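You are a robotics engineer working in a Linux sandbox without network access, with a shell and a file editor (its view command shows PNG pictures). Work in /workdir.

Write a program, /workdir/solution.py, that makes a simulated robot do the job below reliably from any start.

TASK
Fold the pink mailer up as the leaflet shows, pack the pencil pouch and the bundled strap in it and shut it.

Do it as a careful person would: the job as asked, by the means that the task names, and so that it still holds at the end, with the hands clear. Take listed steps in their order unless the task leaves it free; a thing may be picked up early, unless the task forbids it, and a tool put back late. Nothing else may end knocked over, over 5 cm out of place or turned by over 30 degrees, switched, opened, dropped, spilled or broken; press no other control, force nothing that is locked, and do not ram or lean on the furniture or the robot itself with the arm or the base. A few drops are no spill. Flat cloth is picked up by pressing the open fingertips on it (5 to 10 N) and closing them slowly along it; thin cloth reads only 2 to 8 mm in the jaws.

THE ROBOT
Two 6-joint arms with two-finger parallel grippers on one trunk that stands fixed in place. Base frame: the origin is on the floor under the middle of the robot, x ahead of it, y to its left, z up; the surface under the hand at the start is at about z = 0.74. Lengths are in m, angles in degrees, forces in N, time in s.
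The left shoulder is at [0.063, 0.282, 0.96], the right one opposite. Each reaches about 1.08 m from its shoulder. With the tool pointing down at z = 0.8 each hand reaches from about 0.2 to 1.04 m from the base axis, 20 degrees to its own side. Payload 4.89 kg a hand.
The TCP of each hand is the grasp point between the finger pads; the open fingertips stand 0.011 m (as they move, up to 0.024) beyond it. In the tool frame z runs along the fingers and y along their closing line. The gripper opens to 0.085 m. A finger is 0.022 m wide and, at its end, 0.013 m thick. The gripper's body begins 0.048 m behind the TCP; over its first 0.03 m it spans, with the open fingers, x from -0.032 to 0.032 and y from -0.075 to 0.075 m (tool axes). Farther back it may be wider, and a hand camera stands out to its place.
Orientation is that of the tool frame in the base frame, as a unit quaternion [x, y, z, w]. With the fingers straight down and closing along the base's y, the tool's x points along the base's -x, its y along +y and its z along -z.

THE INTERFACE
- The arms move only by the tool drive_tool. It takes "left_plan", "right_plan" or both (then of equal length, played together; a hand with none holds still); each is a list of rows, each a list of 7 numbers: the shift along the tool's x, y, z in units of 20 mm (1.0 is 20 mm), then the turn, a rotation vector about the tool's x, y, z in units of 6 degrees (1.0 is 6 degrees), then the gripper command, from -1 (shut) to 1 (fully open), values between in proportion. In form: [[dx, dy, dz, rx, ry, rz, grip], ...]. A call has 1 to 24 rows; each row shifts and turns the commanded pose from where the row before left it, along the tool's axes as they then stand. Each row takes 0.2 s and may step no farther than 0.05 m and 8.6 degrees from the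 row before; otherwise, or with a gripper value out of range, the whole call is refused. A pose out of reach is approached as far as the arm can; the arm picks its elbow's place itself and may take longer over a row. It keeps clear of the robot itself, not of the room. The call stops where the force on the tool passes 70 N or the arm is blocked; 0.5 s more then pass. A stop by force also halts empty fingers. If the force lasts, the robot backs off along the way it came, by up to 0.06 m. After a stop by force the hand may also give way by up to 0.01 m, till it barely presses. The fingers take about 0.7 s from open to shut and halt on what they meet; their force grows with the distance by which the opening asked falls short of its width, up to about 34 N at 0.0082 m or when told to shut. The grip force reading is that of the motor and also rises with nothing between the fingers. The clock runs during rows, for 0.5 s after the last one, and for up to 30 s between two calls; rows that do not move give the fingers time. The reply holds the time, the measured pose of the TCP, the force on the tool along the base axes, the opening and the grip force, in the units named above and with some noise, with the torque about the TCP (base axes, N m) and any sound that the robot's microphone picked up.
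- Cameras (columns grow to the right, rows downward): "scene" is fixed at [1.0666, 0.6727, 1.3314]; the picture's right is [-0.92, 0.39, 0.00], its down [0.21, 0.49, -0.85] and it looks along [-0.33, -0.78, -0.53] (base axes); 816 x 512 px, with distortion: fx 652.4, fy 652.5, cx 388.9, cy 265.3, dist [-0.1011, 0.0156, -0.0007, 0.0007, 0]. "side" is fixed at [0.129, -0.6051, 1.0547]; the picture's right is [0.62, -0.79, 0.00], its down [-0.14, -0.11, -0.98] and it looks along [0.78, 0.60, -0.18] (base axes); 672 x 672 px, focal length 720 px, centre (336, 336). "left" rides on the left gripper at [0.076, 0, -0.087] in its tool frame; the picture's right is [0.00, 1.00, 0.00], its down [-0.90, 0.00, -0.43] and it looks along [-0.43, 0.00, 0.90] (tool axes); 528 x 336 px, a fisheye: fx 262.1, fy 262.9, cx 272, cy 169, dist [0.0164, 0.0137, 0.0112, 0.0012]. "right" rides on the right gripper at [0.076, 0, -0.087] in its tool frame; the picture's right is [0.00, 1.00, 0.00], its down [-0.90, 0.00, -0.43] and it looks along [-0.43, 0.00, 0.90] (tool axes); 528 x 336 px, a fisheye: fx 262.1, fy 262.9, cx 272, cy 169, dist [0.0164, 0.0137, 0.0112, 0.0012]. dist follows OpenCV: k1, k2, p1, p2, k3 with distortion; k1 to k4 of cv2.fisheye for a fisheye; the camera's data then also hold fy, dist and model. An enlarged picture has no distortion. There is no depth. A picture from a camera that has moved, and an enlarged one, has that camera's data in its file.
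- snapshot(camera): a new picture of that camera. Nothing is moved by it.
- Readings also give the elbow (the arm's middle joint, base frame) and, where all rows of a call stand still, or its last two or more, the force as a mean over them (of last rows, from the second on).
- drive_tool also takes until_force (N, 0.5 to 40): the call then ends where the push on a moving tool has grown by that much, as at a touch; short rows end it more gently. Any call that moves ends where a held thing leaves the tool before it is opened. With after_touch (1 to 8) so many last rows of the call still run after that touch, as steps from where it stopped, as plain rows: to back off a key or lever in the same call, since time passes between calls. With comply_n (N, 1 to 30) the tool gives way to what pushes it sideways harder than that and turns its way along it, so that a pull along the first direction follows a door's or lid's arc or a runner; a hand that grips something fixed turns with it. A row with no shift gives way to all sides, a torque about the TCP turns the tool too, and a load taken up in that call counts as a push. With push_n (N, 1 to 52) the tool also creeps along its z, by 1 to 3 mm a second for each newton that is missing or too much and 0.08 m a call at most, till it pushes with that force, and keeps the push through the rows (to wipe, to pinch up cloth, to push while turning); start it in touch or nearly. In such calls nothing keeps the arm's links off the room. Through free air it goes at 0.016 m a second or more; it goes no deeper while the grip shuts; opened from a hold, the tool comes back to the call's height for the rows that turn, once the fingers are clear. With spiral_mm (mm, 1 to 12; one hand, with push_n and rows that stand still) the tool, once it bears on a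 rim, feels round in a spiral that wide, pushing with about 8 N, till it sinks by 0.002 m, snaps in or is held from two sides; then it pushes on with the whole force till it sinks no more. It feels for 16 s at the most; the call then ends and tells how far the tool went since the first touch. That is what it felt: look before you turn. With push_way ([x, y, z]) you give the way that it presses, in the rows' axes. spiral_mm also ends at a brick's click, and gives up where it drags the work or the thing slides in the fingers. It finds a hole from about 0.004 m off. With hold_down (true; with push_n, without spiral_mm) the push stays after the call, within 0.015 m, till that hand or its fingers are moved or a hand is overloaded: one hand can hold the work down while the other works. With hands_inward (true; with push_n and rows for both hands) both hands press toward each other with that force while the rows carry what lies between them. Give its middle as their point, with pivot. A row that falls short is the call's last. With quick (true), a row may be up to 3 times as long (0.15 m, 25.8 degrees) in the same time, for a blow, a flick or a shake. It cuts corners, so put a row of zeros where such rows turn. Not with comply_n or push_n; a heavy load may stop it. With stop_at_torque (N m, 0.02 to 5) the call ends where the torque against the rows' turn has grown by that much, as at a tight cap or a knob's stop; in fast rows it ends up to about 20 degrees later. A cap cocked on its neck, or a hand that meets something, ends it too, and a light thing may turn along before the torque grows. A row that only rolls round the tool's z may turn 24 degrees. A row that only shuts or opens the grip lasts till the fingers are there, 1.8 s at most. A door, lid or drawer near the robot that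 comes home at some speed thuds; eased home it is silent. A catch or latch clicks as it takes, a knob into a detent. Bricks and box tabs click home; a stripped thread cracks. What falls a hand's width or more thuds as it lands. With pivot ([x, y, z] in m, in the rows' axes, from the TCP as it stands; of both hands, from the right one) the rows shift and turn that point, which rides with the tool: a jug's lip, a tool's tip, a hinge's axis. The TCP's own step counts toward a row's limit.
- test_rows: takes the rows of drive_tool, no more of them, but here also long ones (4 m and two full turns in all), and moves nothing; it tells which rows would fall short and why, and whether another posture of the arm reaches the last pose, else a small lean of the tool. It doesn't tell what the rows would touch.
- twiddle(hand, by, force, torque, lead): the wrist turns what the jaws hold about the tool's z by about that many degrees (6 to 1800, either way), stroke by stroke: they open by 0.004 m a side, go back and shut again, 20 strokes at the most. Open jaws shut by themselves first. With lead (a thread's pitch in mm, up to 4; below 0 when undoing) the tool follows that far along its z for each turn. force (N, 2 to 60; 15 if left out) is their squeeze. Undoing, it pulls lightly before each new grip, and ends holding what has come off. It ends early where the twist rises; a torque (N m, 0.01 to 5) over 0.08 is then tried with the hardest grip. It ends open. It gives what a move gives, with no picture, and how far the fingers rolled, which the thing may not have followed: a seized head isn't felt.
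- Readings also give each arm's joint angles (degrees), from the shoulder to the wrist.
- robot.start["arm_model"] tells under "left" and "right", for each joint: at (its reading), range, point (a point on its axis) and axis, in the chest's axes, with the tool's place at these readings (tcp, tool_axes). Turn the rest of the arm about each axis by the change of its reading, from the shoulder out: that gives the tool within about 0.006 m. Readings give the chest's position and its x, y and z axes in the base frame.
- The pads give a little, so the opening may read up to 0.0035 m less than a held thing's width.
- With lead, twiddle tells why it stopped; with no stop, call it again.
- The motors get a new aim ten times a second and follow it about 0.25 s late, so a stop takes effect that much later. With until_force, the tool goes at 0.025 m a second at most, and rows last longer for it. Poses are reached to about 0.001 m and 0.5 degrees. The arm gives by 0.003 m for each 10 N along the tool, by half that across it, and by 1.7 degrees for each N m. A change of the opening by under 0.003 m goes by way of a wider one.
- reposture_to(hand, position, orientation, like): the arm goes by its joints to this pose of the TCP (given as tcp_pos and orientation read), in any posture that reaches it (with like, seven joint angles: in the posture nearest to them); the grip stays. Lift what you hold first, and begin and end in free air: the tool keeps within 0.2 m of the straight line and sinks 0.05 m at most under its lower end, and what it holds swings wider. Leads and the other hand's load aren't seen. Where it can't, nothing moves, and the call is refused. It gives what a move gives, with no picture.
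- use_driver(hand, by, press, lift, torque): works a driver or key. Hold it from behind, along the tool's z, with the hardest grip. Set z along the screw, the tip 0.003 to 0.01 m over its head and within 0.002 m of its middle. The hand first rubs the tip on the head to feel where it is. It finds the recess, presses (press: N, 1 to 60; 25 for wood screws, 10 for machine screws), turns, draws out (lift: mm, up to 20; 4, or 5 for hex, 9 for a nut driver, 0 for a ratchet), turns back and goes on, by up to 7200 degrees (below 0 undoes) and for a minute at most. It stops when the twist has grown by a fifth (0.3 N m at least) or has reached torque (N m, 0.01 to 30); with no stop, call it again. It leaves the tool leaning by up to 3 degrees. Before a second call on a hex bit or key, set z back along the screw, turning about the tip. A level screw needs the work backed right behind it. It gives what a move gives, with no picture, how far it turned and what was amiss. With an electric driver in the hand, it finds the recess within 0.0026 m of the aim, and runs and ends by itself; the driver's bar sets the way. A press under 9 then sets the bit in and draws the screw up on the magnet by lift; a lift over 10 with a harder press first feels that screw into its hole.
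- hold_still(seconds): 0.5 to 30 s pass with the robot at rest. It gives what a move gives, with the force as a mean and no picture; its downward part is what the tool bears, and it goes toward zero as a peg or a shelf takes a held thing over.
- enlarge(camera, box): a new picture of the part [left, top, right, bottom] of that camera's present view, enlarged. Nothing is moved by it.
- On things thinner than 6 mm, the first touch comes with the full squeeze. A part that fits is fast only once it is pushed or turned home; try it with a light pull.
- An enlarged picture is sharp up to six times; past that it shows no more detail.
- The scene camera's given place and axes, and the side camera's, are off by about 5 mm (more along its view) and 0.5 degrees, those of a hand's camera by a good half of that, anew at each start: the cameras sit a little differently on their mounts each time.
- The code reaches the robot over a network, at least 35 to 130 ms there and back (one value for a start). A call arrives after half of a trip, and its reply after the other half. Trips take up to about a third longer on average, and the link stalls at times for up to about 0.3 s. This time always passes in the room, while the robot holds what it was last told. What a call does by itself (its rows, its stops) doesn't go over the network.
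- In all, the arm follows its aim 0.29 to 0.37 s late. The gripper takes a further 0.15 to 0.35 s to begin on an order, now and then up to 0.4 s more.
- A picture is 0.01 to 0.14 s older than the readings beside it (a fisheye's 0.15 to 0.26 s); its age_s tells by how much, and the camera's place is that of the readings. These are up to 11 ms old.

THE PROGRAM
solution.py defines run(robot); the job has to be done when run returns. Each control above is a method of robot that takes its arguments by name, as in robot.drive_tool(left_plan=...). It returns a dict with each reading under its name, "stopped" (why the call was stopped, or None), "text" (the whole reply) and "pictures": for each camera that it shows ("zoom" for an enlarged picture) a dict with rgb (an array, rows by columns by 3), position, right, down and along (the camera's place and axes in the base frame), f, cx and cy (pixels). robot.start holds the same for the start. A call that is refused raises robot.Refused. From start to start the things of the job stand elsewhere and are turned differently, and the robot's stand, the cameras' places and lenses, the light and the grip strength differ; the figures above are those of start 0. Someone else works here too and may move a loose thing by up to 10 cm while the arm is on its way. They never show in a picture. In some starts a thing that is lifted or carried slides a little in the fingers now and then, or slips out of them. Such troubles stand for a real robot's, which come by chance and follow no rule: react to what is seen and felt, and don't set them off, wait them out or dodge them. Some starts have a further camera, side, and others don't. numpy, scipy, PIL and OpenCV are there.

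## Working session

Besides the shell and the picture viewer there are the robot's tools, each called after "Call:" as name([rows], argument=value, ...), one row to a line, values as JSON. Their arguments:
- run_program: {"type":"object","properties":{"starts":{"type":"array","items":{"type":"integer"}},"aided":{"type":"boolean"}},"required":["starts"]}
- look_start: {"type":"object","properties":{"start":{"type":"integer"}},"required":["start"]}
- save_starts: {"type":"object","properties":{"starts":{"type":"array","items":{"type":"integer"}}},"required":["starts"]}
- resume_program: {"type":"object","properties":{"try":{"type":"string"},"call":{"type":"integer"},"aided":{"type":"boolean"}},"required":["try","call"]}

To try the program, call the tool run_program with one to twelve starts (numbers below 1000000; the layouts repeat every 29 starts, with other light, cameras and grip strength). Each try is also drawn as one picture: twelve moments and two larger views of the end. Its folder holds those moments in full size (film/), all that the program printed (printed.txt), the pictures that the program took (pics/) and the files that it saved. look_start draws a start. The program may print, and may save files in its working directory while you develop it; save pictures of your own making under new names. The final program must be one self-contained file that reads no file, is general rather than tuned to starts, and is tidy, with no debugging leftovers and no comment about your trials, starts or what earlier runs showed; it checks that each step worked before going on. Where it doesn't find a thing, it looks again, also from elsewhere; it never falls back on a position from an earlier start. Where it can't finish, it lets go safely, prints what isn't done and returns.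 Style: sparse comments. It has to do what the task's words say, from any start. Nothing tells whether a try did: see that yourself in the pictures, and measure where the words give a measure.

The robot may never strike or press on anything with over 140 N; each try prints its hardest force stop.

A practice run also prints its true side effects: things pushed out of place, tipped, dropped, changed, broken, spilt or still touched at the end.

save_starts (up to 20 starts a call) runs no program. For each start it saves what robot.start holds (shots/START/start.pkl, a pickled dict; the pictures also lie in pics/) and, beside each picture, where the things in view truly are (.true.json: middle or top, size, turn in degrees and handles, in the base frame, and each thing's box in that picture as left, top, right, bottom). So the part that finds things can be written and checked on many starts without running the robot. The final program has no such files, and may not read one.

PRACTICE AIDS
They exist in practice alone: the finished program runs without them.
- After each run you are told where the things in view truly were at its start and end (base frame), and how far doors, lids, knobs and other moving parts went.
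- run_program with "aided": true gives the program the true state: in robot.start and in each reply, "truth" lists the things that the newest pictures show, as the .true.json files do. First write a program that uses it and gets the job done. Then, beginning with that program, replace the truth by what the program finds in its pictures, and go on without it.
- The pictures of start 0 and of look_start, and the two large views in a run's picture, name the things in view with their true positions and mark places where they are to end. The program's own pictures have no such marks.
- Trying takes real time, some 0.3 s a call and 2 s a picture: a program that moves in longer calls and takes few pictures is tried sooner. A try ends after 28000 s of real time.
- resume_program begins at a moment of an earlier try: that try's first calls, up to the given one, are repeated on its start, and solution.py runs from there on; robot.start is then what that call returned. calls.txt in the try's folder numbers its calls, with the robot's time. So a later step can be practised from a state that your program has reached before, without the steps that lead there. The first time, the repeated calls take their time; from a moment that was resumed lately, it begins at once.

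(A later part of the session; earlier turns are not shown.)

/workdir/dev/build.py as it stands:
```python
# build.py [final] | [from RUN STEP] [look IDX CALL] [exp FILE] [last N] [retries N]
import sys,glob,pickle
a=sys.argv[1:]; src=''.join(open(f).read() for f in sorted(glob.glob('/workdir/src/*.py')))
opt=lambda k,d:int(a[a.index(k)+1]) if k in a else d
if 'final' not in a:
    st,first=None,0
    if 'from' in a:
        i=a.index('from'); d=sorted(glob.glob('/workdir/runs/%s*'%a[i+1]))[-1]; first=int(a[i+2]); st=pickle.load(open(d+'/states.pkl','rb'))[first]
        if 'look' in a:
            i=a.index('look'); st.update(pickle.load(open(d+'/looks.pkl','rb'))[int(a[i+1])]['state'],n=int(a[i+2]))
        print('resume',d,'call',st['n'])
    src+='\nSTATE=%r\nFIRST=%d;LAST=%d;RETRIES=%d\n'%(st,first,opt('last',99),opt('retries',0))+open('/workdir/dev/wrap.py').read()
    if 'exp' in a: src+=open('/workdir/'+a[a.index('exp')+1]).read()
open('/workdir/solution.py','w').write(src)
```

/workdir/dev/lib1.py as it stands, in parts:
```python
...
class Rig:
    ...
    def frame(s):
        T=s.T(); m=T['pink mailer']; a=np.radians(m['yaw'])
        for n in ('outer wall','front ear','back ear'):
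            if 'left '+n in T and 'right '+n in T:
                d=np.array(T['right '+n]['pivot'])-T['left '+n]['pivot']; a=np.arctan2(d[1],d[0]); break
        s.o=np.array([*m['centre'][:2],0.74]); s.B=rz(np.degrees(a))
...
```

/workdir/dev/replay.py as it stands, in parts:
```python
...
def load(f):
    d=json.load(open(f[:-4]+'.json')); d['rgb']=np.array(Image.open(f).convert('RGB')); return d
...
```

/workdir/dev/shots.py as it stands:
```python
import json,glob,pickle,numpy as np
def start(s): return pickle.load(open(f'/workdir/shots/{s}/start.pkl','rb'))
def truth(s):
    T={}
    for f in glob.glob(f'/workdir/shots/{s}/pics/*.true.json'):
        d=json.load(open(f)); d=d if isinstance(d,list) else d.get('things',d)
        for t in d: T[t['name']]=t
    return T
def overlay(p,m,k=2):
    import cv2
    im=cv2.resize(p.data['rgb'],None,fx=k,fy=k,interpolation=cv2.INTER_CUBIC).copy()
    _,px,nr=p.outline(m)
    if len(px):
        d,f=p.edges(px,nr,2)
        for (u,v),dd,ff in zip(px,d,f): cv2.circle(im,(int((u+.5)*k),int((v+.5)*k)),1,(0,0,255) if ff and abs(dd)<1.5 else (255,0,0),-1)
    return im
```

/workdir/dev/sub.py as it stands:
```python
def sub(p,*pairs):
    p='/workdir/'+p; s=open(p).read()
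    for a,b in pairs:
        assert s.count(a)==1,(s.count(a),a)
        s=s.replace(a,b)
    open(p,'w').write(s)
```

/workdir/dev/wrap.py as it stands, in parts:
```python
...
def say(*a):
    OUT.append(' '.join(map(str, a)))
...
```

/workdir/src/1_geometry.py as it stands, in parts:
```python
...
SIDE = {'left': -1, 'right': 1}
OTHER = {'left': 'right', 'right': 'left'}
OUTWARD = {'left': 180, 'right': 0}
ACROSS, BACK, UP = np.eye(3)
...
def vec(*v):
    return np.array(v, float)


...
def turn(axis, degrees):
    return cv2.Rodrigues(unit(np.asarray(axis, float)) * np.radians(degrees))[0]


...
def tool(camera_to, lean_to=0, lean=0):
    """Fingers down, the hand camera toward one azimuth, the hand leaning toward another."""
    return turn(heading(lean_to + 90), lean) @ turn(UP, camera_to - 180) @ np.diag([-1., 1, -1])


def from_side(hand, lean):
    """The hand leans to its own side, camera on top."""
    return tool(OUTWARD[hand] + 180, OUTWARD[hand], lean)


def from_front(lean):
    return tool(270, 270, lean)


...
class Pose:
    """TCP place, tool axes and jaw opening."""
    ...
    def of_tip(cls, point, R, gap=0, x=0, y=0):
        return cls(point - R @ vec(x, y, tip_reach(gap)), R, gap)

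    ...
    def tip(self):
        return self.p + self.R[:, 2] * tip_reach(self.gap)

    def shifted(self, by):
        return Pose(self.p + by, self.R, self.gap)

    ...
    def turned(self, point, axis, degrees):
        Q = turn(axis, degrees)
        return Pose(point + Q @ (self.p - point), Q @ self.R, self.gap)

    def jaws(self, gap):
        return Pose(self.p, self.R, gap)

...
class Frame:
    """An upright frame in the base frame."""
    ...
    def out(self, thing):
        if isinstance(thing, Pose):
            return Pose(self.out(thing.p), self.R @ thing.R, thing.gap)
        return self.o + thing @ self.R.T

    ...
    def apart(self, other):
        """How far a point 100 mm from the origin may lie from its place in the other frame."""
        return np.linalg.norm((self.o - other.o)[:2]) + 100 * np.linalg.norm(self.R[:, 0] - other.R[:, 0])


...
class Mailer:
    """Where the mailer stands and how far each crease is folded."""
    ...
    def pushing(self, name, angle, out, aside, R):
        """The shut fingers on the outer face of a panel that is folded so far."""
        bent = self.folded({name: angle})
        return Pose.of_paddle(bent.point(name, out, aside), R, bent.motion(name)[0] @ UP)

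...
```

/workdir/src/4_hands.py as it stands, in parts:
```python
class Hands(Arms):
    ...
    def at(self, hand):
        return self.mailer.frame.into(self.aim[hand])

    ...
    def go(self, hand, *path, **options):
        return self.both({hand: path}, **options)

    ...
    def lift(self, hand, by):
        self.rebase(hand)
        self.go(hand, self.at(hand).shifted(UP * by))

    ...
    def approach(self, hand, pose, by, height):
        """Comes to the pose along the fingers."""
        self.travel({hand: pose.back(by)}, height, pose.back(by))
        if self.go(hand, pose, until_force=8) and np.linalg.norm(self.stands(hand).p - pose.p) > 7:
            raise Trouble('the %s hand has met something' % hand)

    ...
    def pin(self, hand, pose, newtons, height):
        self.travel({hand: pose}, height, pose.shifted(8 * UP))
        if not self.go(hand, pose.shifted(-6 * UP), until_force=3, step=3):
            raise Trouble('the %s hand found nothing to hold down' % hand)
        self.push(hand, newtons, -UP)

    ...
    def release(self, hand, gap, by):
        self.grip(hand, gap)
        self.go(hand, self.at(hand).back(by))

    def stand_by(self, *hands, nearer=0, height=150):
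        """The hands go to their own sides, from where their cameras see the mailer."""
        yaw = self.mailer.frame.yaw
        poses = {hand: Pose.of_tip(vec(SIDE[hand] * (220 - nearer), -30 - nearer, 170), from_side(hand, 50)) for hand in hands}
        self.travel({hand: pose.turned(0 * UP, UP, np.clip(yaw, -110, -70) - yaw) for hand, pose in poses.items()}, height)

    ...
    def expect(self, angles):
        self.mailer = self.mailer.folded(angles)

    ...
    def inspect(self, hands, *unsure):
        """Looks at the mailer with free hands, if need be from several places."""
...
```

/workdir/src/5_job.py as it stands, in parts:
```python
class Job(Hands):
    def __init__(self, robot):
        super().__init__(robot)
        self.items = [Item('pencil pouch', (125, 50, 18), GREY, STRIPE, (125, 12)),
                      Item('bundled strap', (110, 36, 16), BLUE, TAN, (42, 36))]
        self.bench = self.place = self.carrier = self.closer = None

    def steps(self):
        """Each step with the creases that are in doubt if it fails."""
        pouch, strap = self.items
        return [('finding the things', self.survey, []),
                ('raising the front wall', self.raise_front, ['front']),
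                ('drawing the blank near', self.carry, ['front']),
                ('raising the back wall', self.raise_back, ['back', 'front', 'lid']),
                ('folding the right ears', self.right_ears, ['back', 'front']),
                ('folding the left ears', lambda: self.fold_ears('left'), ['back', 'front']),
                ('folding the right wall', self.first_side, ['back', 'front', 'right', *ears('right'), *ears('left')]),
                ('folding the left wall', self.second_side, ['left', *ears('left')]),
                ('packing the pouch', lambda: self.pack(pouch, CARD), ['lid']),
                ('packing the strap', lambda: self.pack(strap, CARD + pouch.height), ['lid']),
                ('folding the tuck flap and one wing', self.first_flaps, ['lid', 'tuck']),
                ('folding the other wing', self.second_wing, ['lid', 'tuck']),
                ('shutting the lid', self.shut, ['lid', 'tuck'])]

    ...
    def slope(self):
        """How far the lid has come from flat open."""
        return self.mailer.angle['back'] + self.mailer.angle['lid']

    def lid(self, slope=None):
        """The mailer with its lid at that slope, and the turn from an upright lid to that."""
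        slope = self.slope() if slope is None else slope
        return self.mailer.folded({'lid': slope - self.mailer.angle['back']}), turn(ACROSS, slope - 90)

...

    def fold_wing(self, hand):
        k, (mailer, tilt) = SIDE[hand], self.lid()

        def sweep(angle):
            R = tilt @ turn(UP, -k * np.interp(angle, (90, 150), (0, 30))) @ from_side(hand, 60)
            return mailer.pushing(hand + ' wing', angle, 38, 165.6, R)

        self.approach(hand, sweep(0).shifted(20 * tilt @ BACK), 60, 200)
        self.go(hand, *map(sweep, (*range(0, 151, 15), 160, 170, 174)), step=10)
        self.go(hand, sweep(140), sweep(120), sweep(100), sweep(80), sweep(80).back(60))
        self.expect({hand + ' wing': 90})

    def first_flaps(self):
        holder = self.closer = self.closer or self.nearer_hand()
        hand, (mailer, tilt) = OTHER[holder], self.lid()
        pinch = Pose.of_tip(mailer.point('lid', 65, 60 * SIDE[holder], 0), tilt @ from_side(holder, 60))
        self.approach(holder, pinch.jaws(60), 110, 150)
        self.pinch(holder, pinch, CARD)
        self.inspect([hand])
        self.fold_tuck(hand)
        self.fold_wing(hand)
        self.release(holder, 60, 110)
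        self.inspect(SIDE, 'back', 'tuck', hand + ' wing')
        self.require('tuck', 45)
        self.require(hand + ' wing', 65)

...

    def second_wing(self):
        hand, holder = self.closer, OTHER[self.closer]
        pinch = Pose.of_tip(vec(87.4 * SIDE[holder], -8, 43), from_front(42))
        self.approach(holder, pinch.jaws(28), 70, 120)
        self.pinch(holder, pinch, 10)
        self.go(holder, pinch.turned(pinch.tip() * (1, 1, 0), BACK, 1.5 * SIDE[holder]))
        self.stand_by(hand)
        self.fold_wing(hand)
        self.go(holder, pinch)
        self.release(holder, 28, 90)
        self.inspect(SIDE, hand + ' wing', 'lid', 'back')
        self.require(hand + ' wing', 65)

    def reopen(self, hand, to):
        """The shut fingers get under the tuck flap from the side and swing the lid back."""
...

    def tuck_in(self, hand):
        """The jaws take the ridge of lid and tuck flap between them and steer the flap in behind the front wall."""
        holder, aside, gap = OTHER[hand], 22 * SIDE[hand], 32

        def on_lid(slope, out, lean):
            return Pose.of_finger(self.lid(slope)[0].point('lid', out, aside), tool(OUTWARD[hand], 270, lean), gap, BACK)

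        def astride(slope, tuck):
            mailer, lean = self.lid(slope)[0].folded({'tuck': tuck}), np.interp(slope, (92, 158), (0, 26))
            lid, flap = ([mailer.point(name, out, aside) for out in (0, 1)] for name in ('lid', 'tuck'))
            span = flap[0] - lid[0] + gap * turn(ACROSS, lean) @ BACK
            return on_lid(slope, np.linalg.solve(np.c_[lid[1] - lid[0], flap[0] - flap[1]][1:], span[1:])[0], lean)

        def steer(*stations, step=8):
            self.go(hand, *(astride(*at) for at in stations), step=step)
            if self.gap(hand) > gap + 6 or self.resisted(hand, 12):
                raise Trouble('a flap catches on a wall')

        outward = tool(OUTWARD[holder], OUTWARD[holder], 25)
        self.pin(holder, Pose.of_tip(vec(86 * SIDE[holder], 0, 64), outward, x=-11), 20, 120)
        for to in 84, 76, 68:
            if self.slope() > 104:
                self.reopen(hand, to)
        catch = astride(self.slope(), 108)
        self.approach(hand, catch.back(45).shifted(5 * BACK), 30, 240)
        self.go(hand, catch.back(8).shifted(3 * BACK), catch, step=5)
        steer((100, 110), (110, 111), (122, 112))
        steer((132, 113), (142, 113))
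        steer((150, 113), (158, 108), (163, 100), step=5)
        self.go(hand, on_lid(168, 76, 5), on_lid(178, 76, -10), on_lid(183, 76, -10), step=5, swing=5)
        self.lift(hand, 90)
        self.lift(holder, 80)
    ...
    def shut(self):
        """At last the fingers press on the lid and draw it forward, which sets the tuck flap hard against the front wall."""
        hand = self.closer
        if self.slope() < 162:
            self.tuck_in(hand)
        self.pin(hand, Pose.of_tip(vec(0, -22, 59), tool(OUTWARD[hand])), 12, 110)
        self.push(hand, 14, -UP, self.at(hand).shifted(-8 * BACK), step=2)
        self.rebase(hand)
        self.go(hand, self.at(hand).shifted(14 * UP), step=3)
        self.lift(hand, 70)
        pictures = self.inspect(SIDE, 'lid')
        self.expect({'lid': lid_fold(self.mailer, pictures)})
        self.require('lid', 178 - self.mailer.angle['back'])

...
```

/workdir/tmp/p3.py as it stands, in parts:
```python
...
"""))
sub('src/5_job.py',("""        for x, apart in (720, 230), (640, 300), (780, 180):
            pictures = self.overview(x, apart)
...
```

View /workdir/tmp/m1.png

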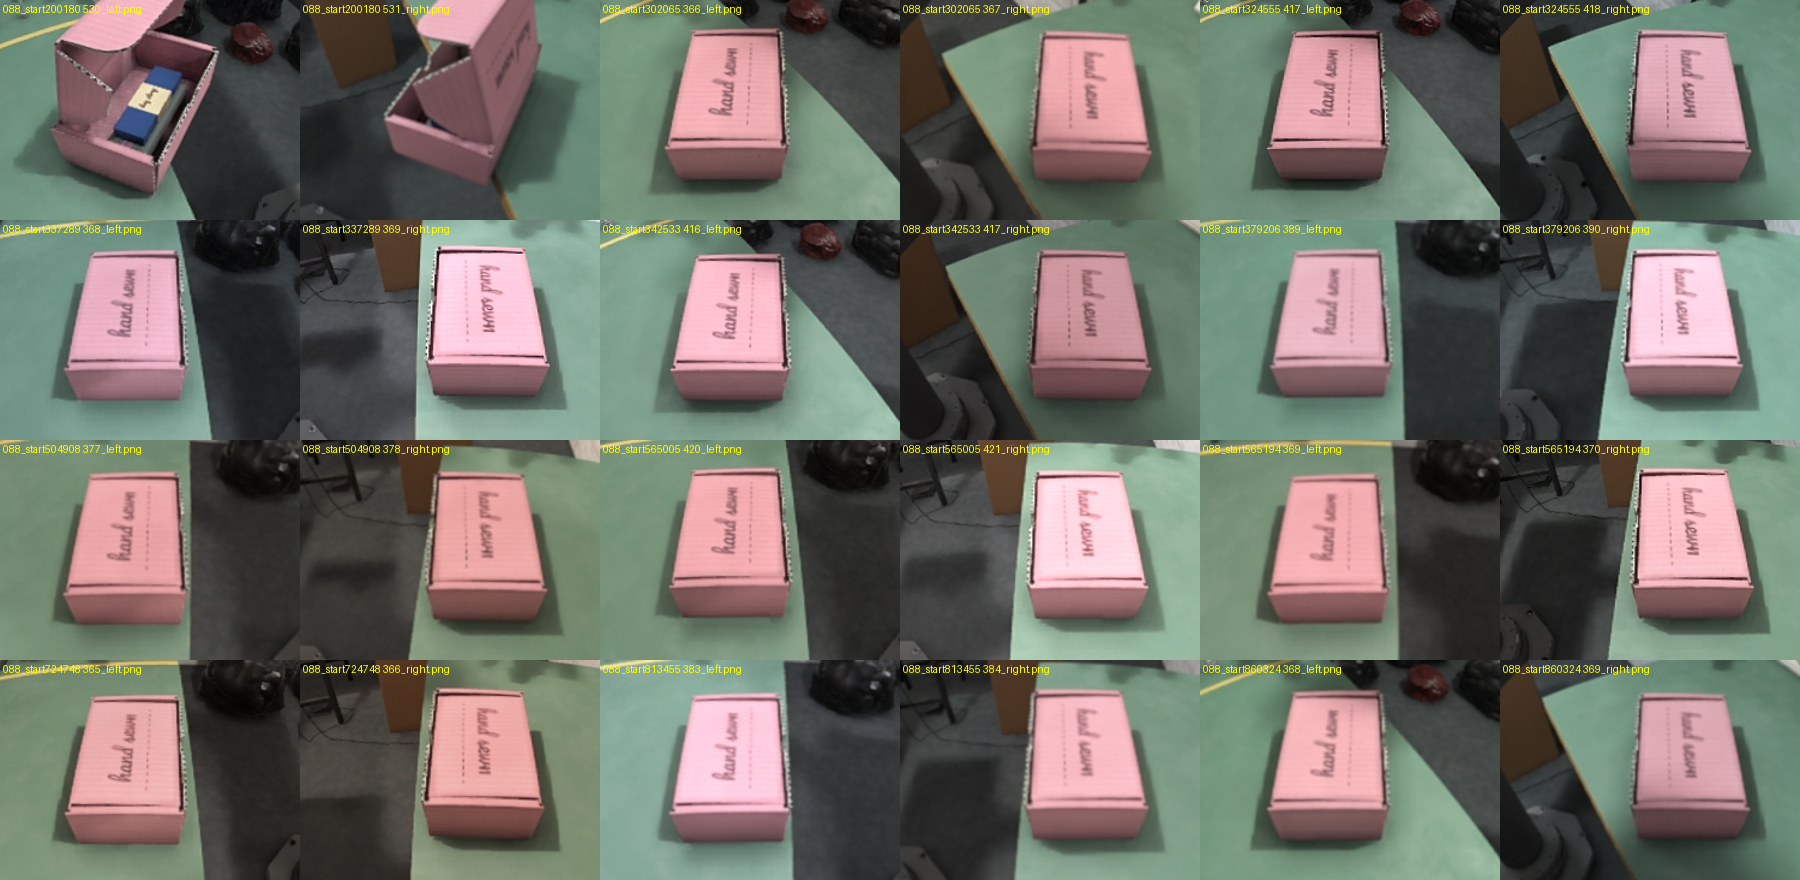

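```bash
cd /workdir; cp -r src tmp/src_v5; python - <<'E'
import sys; sys.path.insert(0,'dev')
from sub import sub
sub('src/5_job.py',
("""        self.bench = self.place = self.carrier = self.closer = None
""","""        self.bench = self.place = self.carrier = self.closer = None
        self.lid_tried = False
"""),
("""('folding the other wing', self.second_wing, ['lid', 'tuck']),""","""('folding the other wing', lambda: self.hold_and_fold_wing(self.closer), ['lid', 'tuck']),"""),
("""    def fold_wing(self, hand):
        k, (mailer, tilt) = SIDE[hand], self.lid()

        def sweep(angle):
            R = tilt @ turn(UP, -k * np.interp(angle, (90, 150), (0, 30))) @ from_side(hand, 60)
            return mailer.pushing(hand + ' wing', angle, 38, 165.6, R)

        self.approach(hand, sweep(0).shifted(20 * tilt @ BACK), 60, 200)
""","""    def fold_wing(self, hand, give):
        \"\"\"Sweeps the wing flat against the lid, which gives way by so many degrees.\"\"\"
        def sweep(angle):
            mailer, tilt = self.lid(self.slope() - np.interp(angle, (120, 174), (0, give)))
            R = tilt @ turn(UP, -SIDE[hand] * np.interp(angle, (90, 150), (0, 30))) @ from_side(hand, 60)
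            return mailer.pushing(hand + ' wing', angle, 38, 165.6, R)

        self.approach(hand, sweep(0).shifted(20 * self.lid()[1] @ BACK), 60, 200)
"""),
("""        self.fold_wing(hand)
        self.release(holder, 60, 110)""","""        self.fold_wing(hand, 1)
        self.release(holder, 60, 110)"""),
("""    def second_wing(self):
        hand, holder = self.closer, OTHER[self.closer]
        pinch = Pose.of_tip(vec(87.4 * SIDE[holder], -8, 43), from_front(42))
        self.approach(holder, pinch.jaws(28), 70, 120)
        self.pinch(holder, pinch, 10)
        self.go(holder, pinch.turned(pinch.tip() * (1, 1, 0), BACK, 1.5 * SIDE[holder]))
        self.stand_by(hand)
        self.fold_wing(hand)
        self.go(holder, pinch)
""","""    def hold_and_fold_wing(self, hand):
        \"\"\"The other hand holds the mailer by a side wall, after setting it back if it has left its place.\"\"\"
        holder = OTHER[hand]
        pinch = Pose.of_tip(vec(87.4 * SIDE[holder], -8, 43), from_front(42))
        self.approach(holder, pinch.jaws(28), 70, 120)
        self.pinch(holder, pinch, 10)
        if self.mailer.frame.apart(self.place) > 20:
            self.mailer = Mailer(self.place, self.mailer.angle)
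            self.stand_by(hand, height=200)
            self.go(holder, pinch, step=6, swing=2)
            self.inspect([hand])
            pinch = self.at(holder)
        self.go(holder, pinch.turned(pinch.tip() * (1, 1, 0), BACK, 1.5 * SIDE[holder]))
        self.stand_by(hand)
        self.fold_wing(hand, 8)
        self.go(holder, pinch)
"""),
("""    def tuck_in(self, hand):
""","""    def pin_side(self, hand):
        outward = tool(OUTWARD[hand], OUTWARD[hand], 25)
        self.pin(hand, Pose.of_tip(vec(86 * SIDE[hand], 0, 64), outward, x=-11), 20, 120)

    def mend_wings(self, hand):
        \"\"\"Opens a lid that has caught and folds both wings once more.\"\"\"
        self.pin_side(OTHER[hand])
        for to in 84, 76, 68:
            if self.slope() > 104:
                self.reopen(hand, to)
        self.lift(OTHER[hand], 80)
        self.inspect(SIDE, 'lid')
        self.hold_and_fold_wing(hand)
        self.hold_and_fold_wing(OTHER[hand])

    def tuck_in(self, hand):
"""),
("""        outward = tool(OUTWARD[holder], OUTWARD[holder], 25)
        self.pin(holder, Pose.of_tip(vec(86 * SIDE[holder], 0, 64), outward, x=-11), 20, 120)
        for to in 84, 76, 68:
            if self.slope() > 104:
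                self.reopen(hand, to)
        catch =""","""        self.pin_side(holder)
        catch ="""),
("""        if self.slope() < 162:
            self.tuck_in(hand)
""","""        if self.slope() < 162:
            if self.lid_tried:
                self.mend_wings(hand)
            self.lid_tried = True
            self.tuck_in(hand)
"""))
E
python - <<'E'
import pickle,glob,numpy as np
for f in sorted(glob.glob('/workdir/runs/08[79]*/states.pkl')+glob.glob('/workdir/runs/07[257]*/states.pkl')):
    S=pickle.load(open(f,'rb'))
    if 12 not in S: continue
    a=np.array(S[3]['frame'])
    print(f.split('/')[3],a.round(0),*[(np.array(S[i]['frame'])-a).round(0) for i in (10,11,12,13) if i in S], 'slope %.0f'%(S[12]['angle']['back']+S[12]['angle']['lid']))
E
cat dev/mock.py | head -70
```

```text
072_start45 [526. -29. -74.] [ 1. -5. -1.] [ 4. -9. -1.] [ 3. -9. -1.] slope 86
072_start59 [523. -27. -74.] [ 4. -8. -3.] [ 4. -8. -3.] [ 5. -8. -3.] slope 85
072_start68 [543. -47. -74.] [  4. -10.  -2.] [ 4. -9. -2.] [  4. -11.  -2.] slope 84
072_start72 [539. -44. -74.] [ -2. -10.  -3.] [ -0. -10.  -4.] [ -1. -11.  -4.] slope 84
075_start22 [ 609. -136.  -90.] [ -2. -10.  -2.] [ -1. -12.  -1.] [  3. -12.   0.] slope 85
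075_start23 [614. -41. -90.] [1. 9. 1.] [ 2. 11.  0.] [ 4. 10. -0.] slope 87
075_start42 [ 666. -109.  -89.] [1. 6. 2.] [2. 8. 2.] [4. 8. 2.] slope 85
075_start51 [ 615. -140.  -90.] [-2. -9. -1.] [-0. -7. -2.] [ 0. -8. -2.] slope 85
077_start107 [662.  56. -90.] [-2.  2.  2.] [-1.  1.  3.] [1. 1. 2.] slope 85
077_start112 [613. -97. -90.] [6. 3. 0.] [ 9.  2. -1.] [ 9.  1. -1.] slope 84
077_start53 [667.  83. -90.] [-0. 10.  3.] [ 2. 10.  4.] [ 2. 12.  5.] slope 86
077_start71 [ 665. -106.  -90.] [-3.  7.  4.] [-2.  9.  3.] [-2.  9.  4.] slope 84
077_start87 [662. -48. -90.] [0. 5. 2.] [1. 4. 2.] [2. 3. 2.] slope 86
077_start94 [664. -16. -89.] [1. 4. 4.] [3. 6. 5.] [4. 7. 6.] slope 84
087_start1009 [614. -36. -90.] [ 5. -3.  5.] [ 7. -0.  5.] [9. 1. 4.] slope 86
087_start1025 [547. -56. -74.] [  1. -17.  -2.] [  3. -17.  -2.] [  4. -18.  -1.] slope 84
087_start1030 [662.  52. -89.] [ 4. -1.  2.] [5. 3. 2.] [6. 1. 2.] slope 86
087_start1035 [661.  54. -90.] [3. 5. 3.] [4. 3. 3.] [3. 3. 3.] slope 85
087_start1053 [666.  96. -90.] [  4. -11.  -1.] [  7. -10.  -1.] [  6. -11.  -1.] slope 86
087_start1063 [664.   1. -90.] [  2. -10.  -5.] [  4. -11.  -5.] [  3. -11.  -5.] slope 85
087_start1084 [662. 101. -89.] [0. 6. 2.] [1. 6. 2.] [1. 7. 1.] slope 86
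087_start485474 [529. -33. -74.] [-1. -1. -1.] [ 1. -3. -1.] [ 6. -3. -1.] slope 86
089_start150 [660. -41. -90.] [-1.  7.  2.] [1. 6. 2.] [2. 6. 1.] slope 85
089_start200180 [ 615. -140.  -89.] [-12.  -5.  -1.] [-10.  -6.  -1.] [-9. -6. -0.] slope 85
import sys,glob; sys.path.insert(0,'/workdir/dev')
from shots import *
import kin
exec(''.join(open(f).read() for f in sorted(glob.glob('/workdir/src/*.py'))))
np.set_printoptions(precision=0,suppress=True,linewidth=200)
_lf=lid_fold
def true_frame(t): return Frame(t['centre'][0]*1000,t['centre'][1]*1000,t['yaw'])
class Bot:
    Refused=KeyError
    def __init__(s,n):
        s.start=start(n); s.L={h:Linkage(s.start,h) for h in SIDE}; s.q={h:s.L[h].home.copy() for h in SIDE}; s.K={h:kin.Arm(h) for h in SIDE}
        s.P={h:Pose(*s.L[h].forward(s.q[h])[:2],85) for h in SIDE}; s.notes={}; s.stage=''; s.calls=0; s.t=0; s.obst=None
    def note(s,key,v,info):
        k=(s.stage,key)
        if k not in s.notes or v<s.notes[k][0]: s.notes[k]=(round(v),info)
    def reply(s):
        r={'stopped':None}
        for h,p in s.P.items():
            r.update({h+'_tcp_pos':p.p/1000,h+'_orientation':Rotation.from_matrix(p.R).as_quat(),h+'_opening':max(p.gap,3)/1000,h+'_wrist_force':[0,0,0],h+'_torque':[0,0,0]})
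        return r
    def hold_still(s,seconds): return s.reply()
    def drive_tool(s,**kw):
        s.calls+=1; n=len(kw.get('left_plan') or kw['right_plan']); s.t+=.2*n+.5
        import inspect; where=[f.function+':%d'%f.lineno for f in inspect.stack(0) if f.function in Job.__dict__ and f.function!='__init__'][:1]
        for i in range(n):
            for h in SIDE:
                if h+'_plan' not in kw: continue
                r=np.array(kw[h+'_plan'][i]); p=s.P[h]; assert np.linalg.norm(r[:3])<=2.5 and np.linalg.norm(r[3:6])*6<=8.6
                s.P[h]=p=Pose(p.p+p.R@r[:3]*20,p.R@Rotation.from_rotvec(np.radians(r[3:6]*6)).as_matrix(),(r[6]+1)*42.5)
                L=s.L[h]; q=L.follow(s.q[h],p)
                if q is None: s.note(h+' reach',-1,where); continue
                m=np.minimum(q-L.low,L.high-q); m[2]=min(q[2]-14,164-q[2])
                if m.min()<8: s.note(h+' J%d'%(m.argmin()+1),m.min(),where)
                if np.abs(q-s.q[h]).max()>30: s.note(h+' jump',-np.abs(q-s.q[h]).max(),where)
                s.q[h]=q; s.K[h].q=q
            if i%3==2 or i==n-1:
                d=kin.between(s.K['left'],s.K['right'],s.P['left'].gap,s.P['right'].gap) if FULLCHECK else (99,)
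                if d[0]<15: s.note('arms',d[0],(d[1:],where))
                for h in SIDE:
                    if h+'_plan' not in kw: continue
                    for k,v,r in kin.body(s.K[h],s.P[h].gap):
                        for nm,tree in s.obst.items():
                            d=tree.query(v,distance_upper_bound=r+15)[0].min()-r
                            if d<(15 if nm!='box' else 2.5): s.note(h+' '+nm,d,(k,where))
        r=s.reply()
        if kw.get('until_force')==3: r['stopped']='touch'
        return r
lid_fold=lambda m,p:90 if p[0] is None else _lf(m,p)
class Mock(Job):
    def look(s,*h): return [None]
    def recognise(s,p,u): return True
    def feel(s,*a): pass
    def spot(s,item,hand): return True
    def work_place(s):
        if 'AT' not in os.environ: return super().work_place()
        x,d=map(float,os.environ['AT'].split(',')); return Frame(*s.bench.out(vec(x,d,0))[:2],np.clip(s.bench.yaw,-106,-74))
    def draw_near(s,item):
        super().draw_near(item); m=s.mailer.frame.into(item.frame.o)*(1,1,0); w=vec(205*np.sign(m[0]),170,0)-m; w*=min(1,110/np.linalg.norm(w))
        item.frame=Frame(*s.mailer.frame.out(m+w)[:2],item.frame.yaw); print('   drag',item.name,m[:2],w[:2])
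    def pick(s,item):
        s.robot.obst.pop(item.name); item.slid=lambda *a:0; r=super().pick(item); item.find=lambda *a:Frame(*s.mailer.frame.o[:2],s.mailer.frame.yaw); s.picks=getattr(s,'picks',[])+[r]; return r
    def survey(s):
        T=s.T; s.overview(720,230); m=true_frame(T['pink mailer']); x,y,_=m.o
        s.travel({hand: s.mailer.frame.into(Pose.of_tip(vec(x-50, y/2 - k * 170, BENCH + 300), tool(180, 0, 10))) for hand, k in SIDE.items()}, 300)
        s.mailer=Mailer(m); s.bench=bench_of(T)
        for it in s.items: it.frame=true_frame(T[it.name])
def bench_of(T):
    if T['pencil pouch']['centre'][0]<.7:
        T['pivot pin']=dict(centre=[.838,-.322],yaw=-45,size=[.016,.016,.046]); T['press ram']=dict(centre=[.944,-.216],yaw=-45,size=[.02,.02,.096])
    if 'pivot pin' not in T:
```

```bash
cd /workdir; sed -i 's/if self.mailer.frame.apart(self.place) > 20:/if self.mailer.frame.apart(self.place) > 25:/' src/5_job.py; sed -n 70,120p dev/mock.py
```

```text
    if 'pivot pin' not in T:
        r=([T[n]['centre'] for n in ('press ram','return spring') if n in T]+[[0,T['pencil pouch']['centre'][1]-.55]])[0]; T['pivot pin']=dict(centre=[.715,r[1]],yaw=-90,size=[.016,.016,.046])
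    p=true_frame(T['pivot pin']); return Frame(*p.out(vec(-650,-130,0))[:2],p.yaw)
def obstacles(T):
    B=bench_of(T); O={}; lf=true_frame(T['leaflet']) if 'leaflet' in T else Frame(*B.out(vec(270,556,0))[:2],B.yaw)
    g=grid(np.arange(-210,211,10),np.arange(0,1.01,.03)); O['leaflet']=lf.out(np.c_[g[:,0],-96+186*g[:,1],265*g[:,1]])
    for n,t in T.items():
        if n in('pivot pin','press ram','return spring','ball grip','pencil pouch','bundled strap'):
            h=np.array(t['size'])*500; O[n]=true_frame(t).out(kin.boxpts(-h*[1,1,0],h*[1,1,2]))
    return {k:spatial.KDTree(v) for k,v in O.items()}
FULLCHECK='arms' in sys.argv
import os; LAST=int(os.environ.get('LAST',99)); FROM=int(os.environ.get('FROM',0))
if __name__=='__main__':
  for n in [int(a) for a in sys.argv[1:] if a.isdigit()]:
    b=Bot(n); j=Mock(b); j.T=truth(n); b.obst=obstacles(j.T)
    for i,(name,step,_) in enumerate(j.steps()):
        b.stage=name
        if i>LAST: break
        FULLCHECK='arms' in sys.argv and i>=FROM
        if 'packing' in name: b.obst['box']=spatial.KDTree(j.mailer.frame.out(j.mailer.rim()[0]))
        else: b.obst.pop('box',0)
        try: step()
        except Trouble as e:
            import traceback; print('  TROUBLE',name,e,[f.name+':%d'%f.lineno for f in traceback.extract_tb(e.__traceback__)][1:3]); break
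    print(n,'at',j.mailer.frame.o[:2],j.mailer.frame.yaw,getattr(j,'carrier',''),getattr(j,'picks',''),'calls',b.calls,'t%.0f'%b.t)
    for (st,k),v in b.notes.items(): print('    ',st[-16:],'|',k,*v)
```

```bash
cd /workdir; python - <<'E'
import sys; sys.path.insert(0,'dev')
from sub import sub
sub('dev/mock.py',("""    for i,(name,step,_) in enumerate(j.steps()):
""","""    def again():
        f=j.mailer.frame; j.mailer=Mailer(Frame(*f.out(vec(10,-25,0))[:2],f.yaw+10),j.mailer.angle); j.expect({'lid':42,'tuck':70}); j.shut()
    for i,(name,step,_) in enumerate(j.steps()+[('again',again,0)]*('MEND' in os.environ)):
"""))
E
for n in 22 1 ; do MEND=1 FROM=10 timeout 280 python dev/mock.py $n arms | grep -v "raising\|ears\|wall |\|packing\|blank" ; done
cat > dev/wingfault.py <<'E'
# wingfault.py "START:first,second,shove ..." -> tmp/faults_exp.py ; first/second = give in the first fold of that wing ('' = unchanged)
import sys,pickle
T={}
for part in sys.argv[1].split():
    s,v=part.split(':'); st=pickle.load(open('/workdir/shots/%d/start.pkl'%int(s),'rb'))
    T[tuple(st['left_tcp_pos'][:2]+st['right_tcp_pos'][:2])]=[float(x) if x else None for x in v.split(',')]
open('/workdir/tmp/faults_exp.py','w').write('''
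TABLE=%r
_Dev=Dev
class Dev(_Dev):
    def fault(s):
        st=s.robot.start; key=np.array(st['left_tcp_pos'][:2]+st['right_tcp_pos'][:2]); k=min(TABLE,key=lambda k:np.abs(key-k).max())
        return TABLE[k] if np.abs(key-k).max()<.0015 else [None]*3
    def fold_wing(s,hand,give):
        s.folds=getattr(s,'folds',0)+1; f=s.fault()
        if s.folds<=2 and f[s.folds-1] is not None: give=f[s.folds-1]; print('fault give',give); say('INJECT',give)
        if s.folds==2 and f[2]:
            s.shove=f[2]
        return super().fold_wing(hand,give)
    def release(s,hand,gap,by):
        if getattr(s,'shove',0):
            p=s.at(hand); s.go(hand,p.turned(p.tip(),UP,s.shove).shifted(vec(-SIDE[hand]*12,-22,0)),step=8,swing=3); s.shove=0; print('fault shove')
        return super().release(hand,gap,by)
    def require(s,name,least):
        if 'wing' in name and s.folds<=2 and s.fault()[s.folds-1] is not None: return
        return super().require(name,least)
'''%T)
E
python dev/wingfault.py "1008:,-8, 1020:,-16, 1016:-14,, 1001:,-22,8 1025:,-12,-8 1037:,, 1049:,, 1031:,,"; python dev/build.py retries 8 exp tmp/faults_exp.py; python -c "
import pickle
for s in 1008,1020,1016,1001,1025,1037,1049,1031:
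    st=pickle.load(open('/workdir/shots/%d/start.pkl'%s,'rb')); print(s,s%29,st['left_tcp_pos'][:2]+st['right_tcp_pos'][:2])"
```

```text
22 at [ 615. -140.] -90.0 right [('left', 0, 0), ('right', 0, 0)] calls 316 t620
     acking the pouch | left box 2 ('fol', ['pack:1315'])
1 at [531. -35.] -74 right [('left', 0, 0), ('right', 0, 0)] calls 316 t619
     acking the pouch | left box 2 ('fol', ['pack:1315'])
     g the other wing | left J6 7 ['fold_wing:1349']
     again | left J3 7 ['reopen:1396']
     again | left jump -33 ['reopen:1396']
1008 22 [0.5507, 0.1045, 0.5363, -0.3286]
1020 5 [0.6296, 0.146, 0.5051, -0.3249]
1016 1 [0.5694, 0.2153, 0.5402, -0.2691]
1001 15 [0.6487, 0.3015, 0.5838, -0.1265]
1025 10 [0.567, 0.2354, 0.5705, -0.2557]
1037 22 [0.553, 0.0916, 0.6971, -0.367]
1049 5 [0.5378, 0.1586, 0.5994, -0.3938]
1031 16 [0.5368, 0.1615, 0.6349, -0.273]
```

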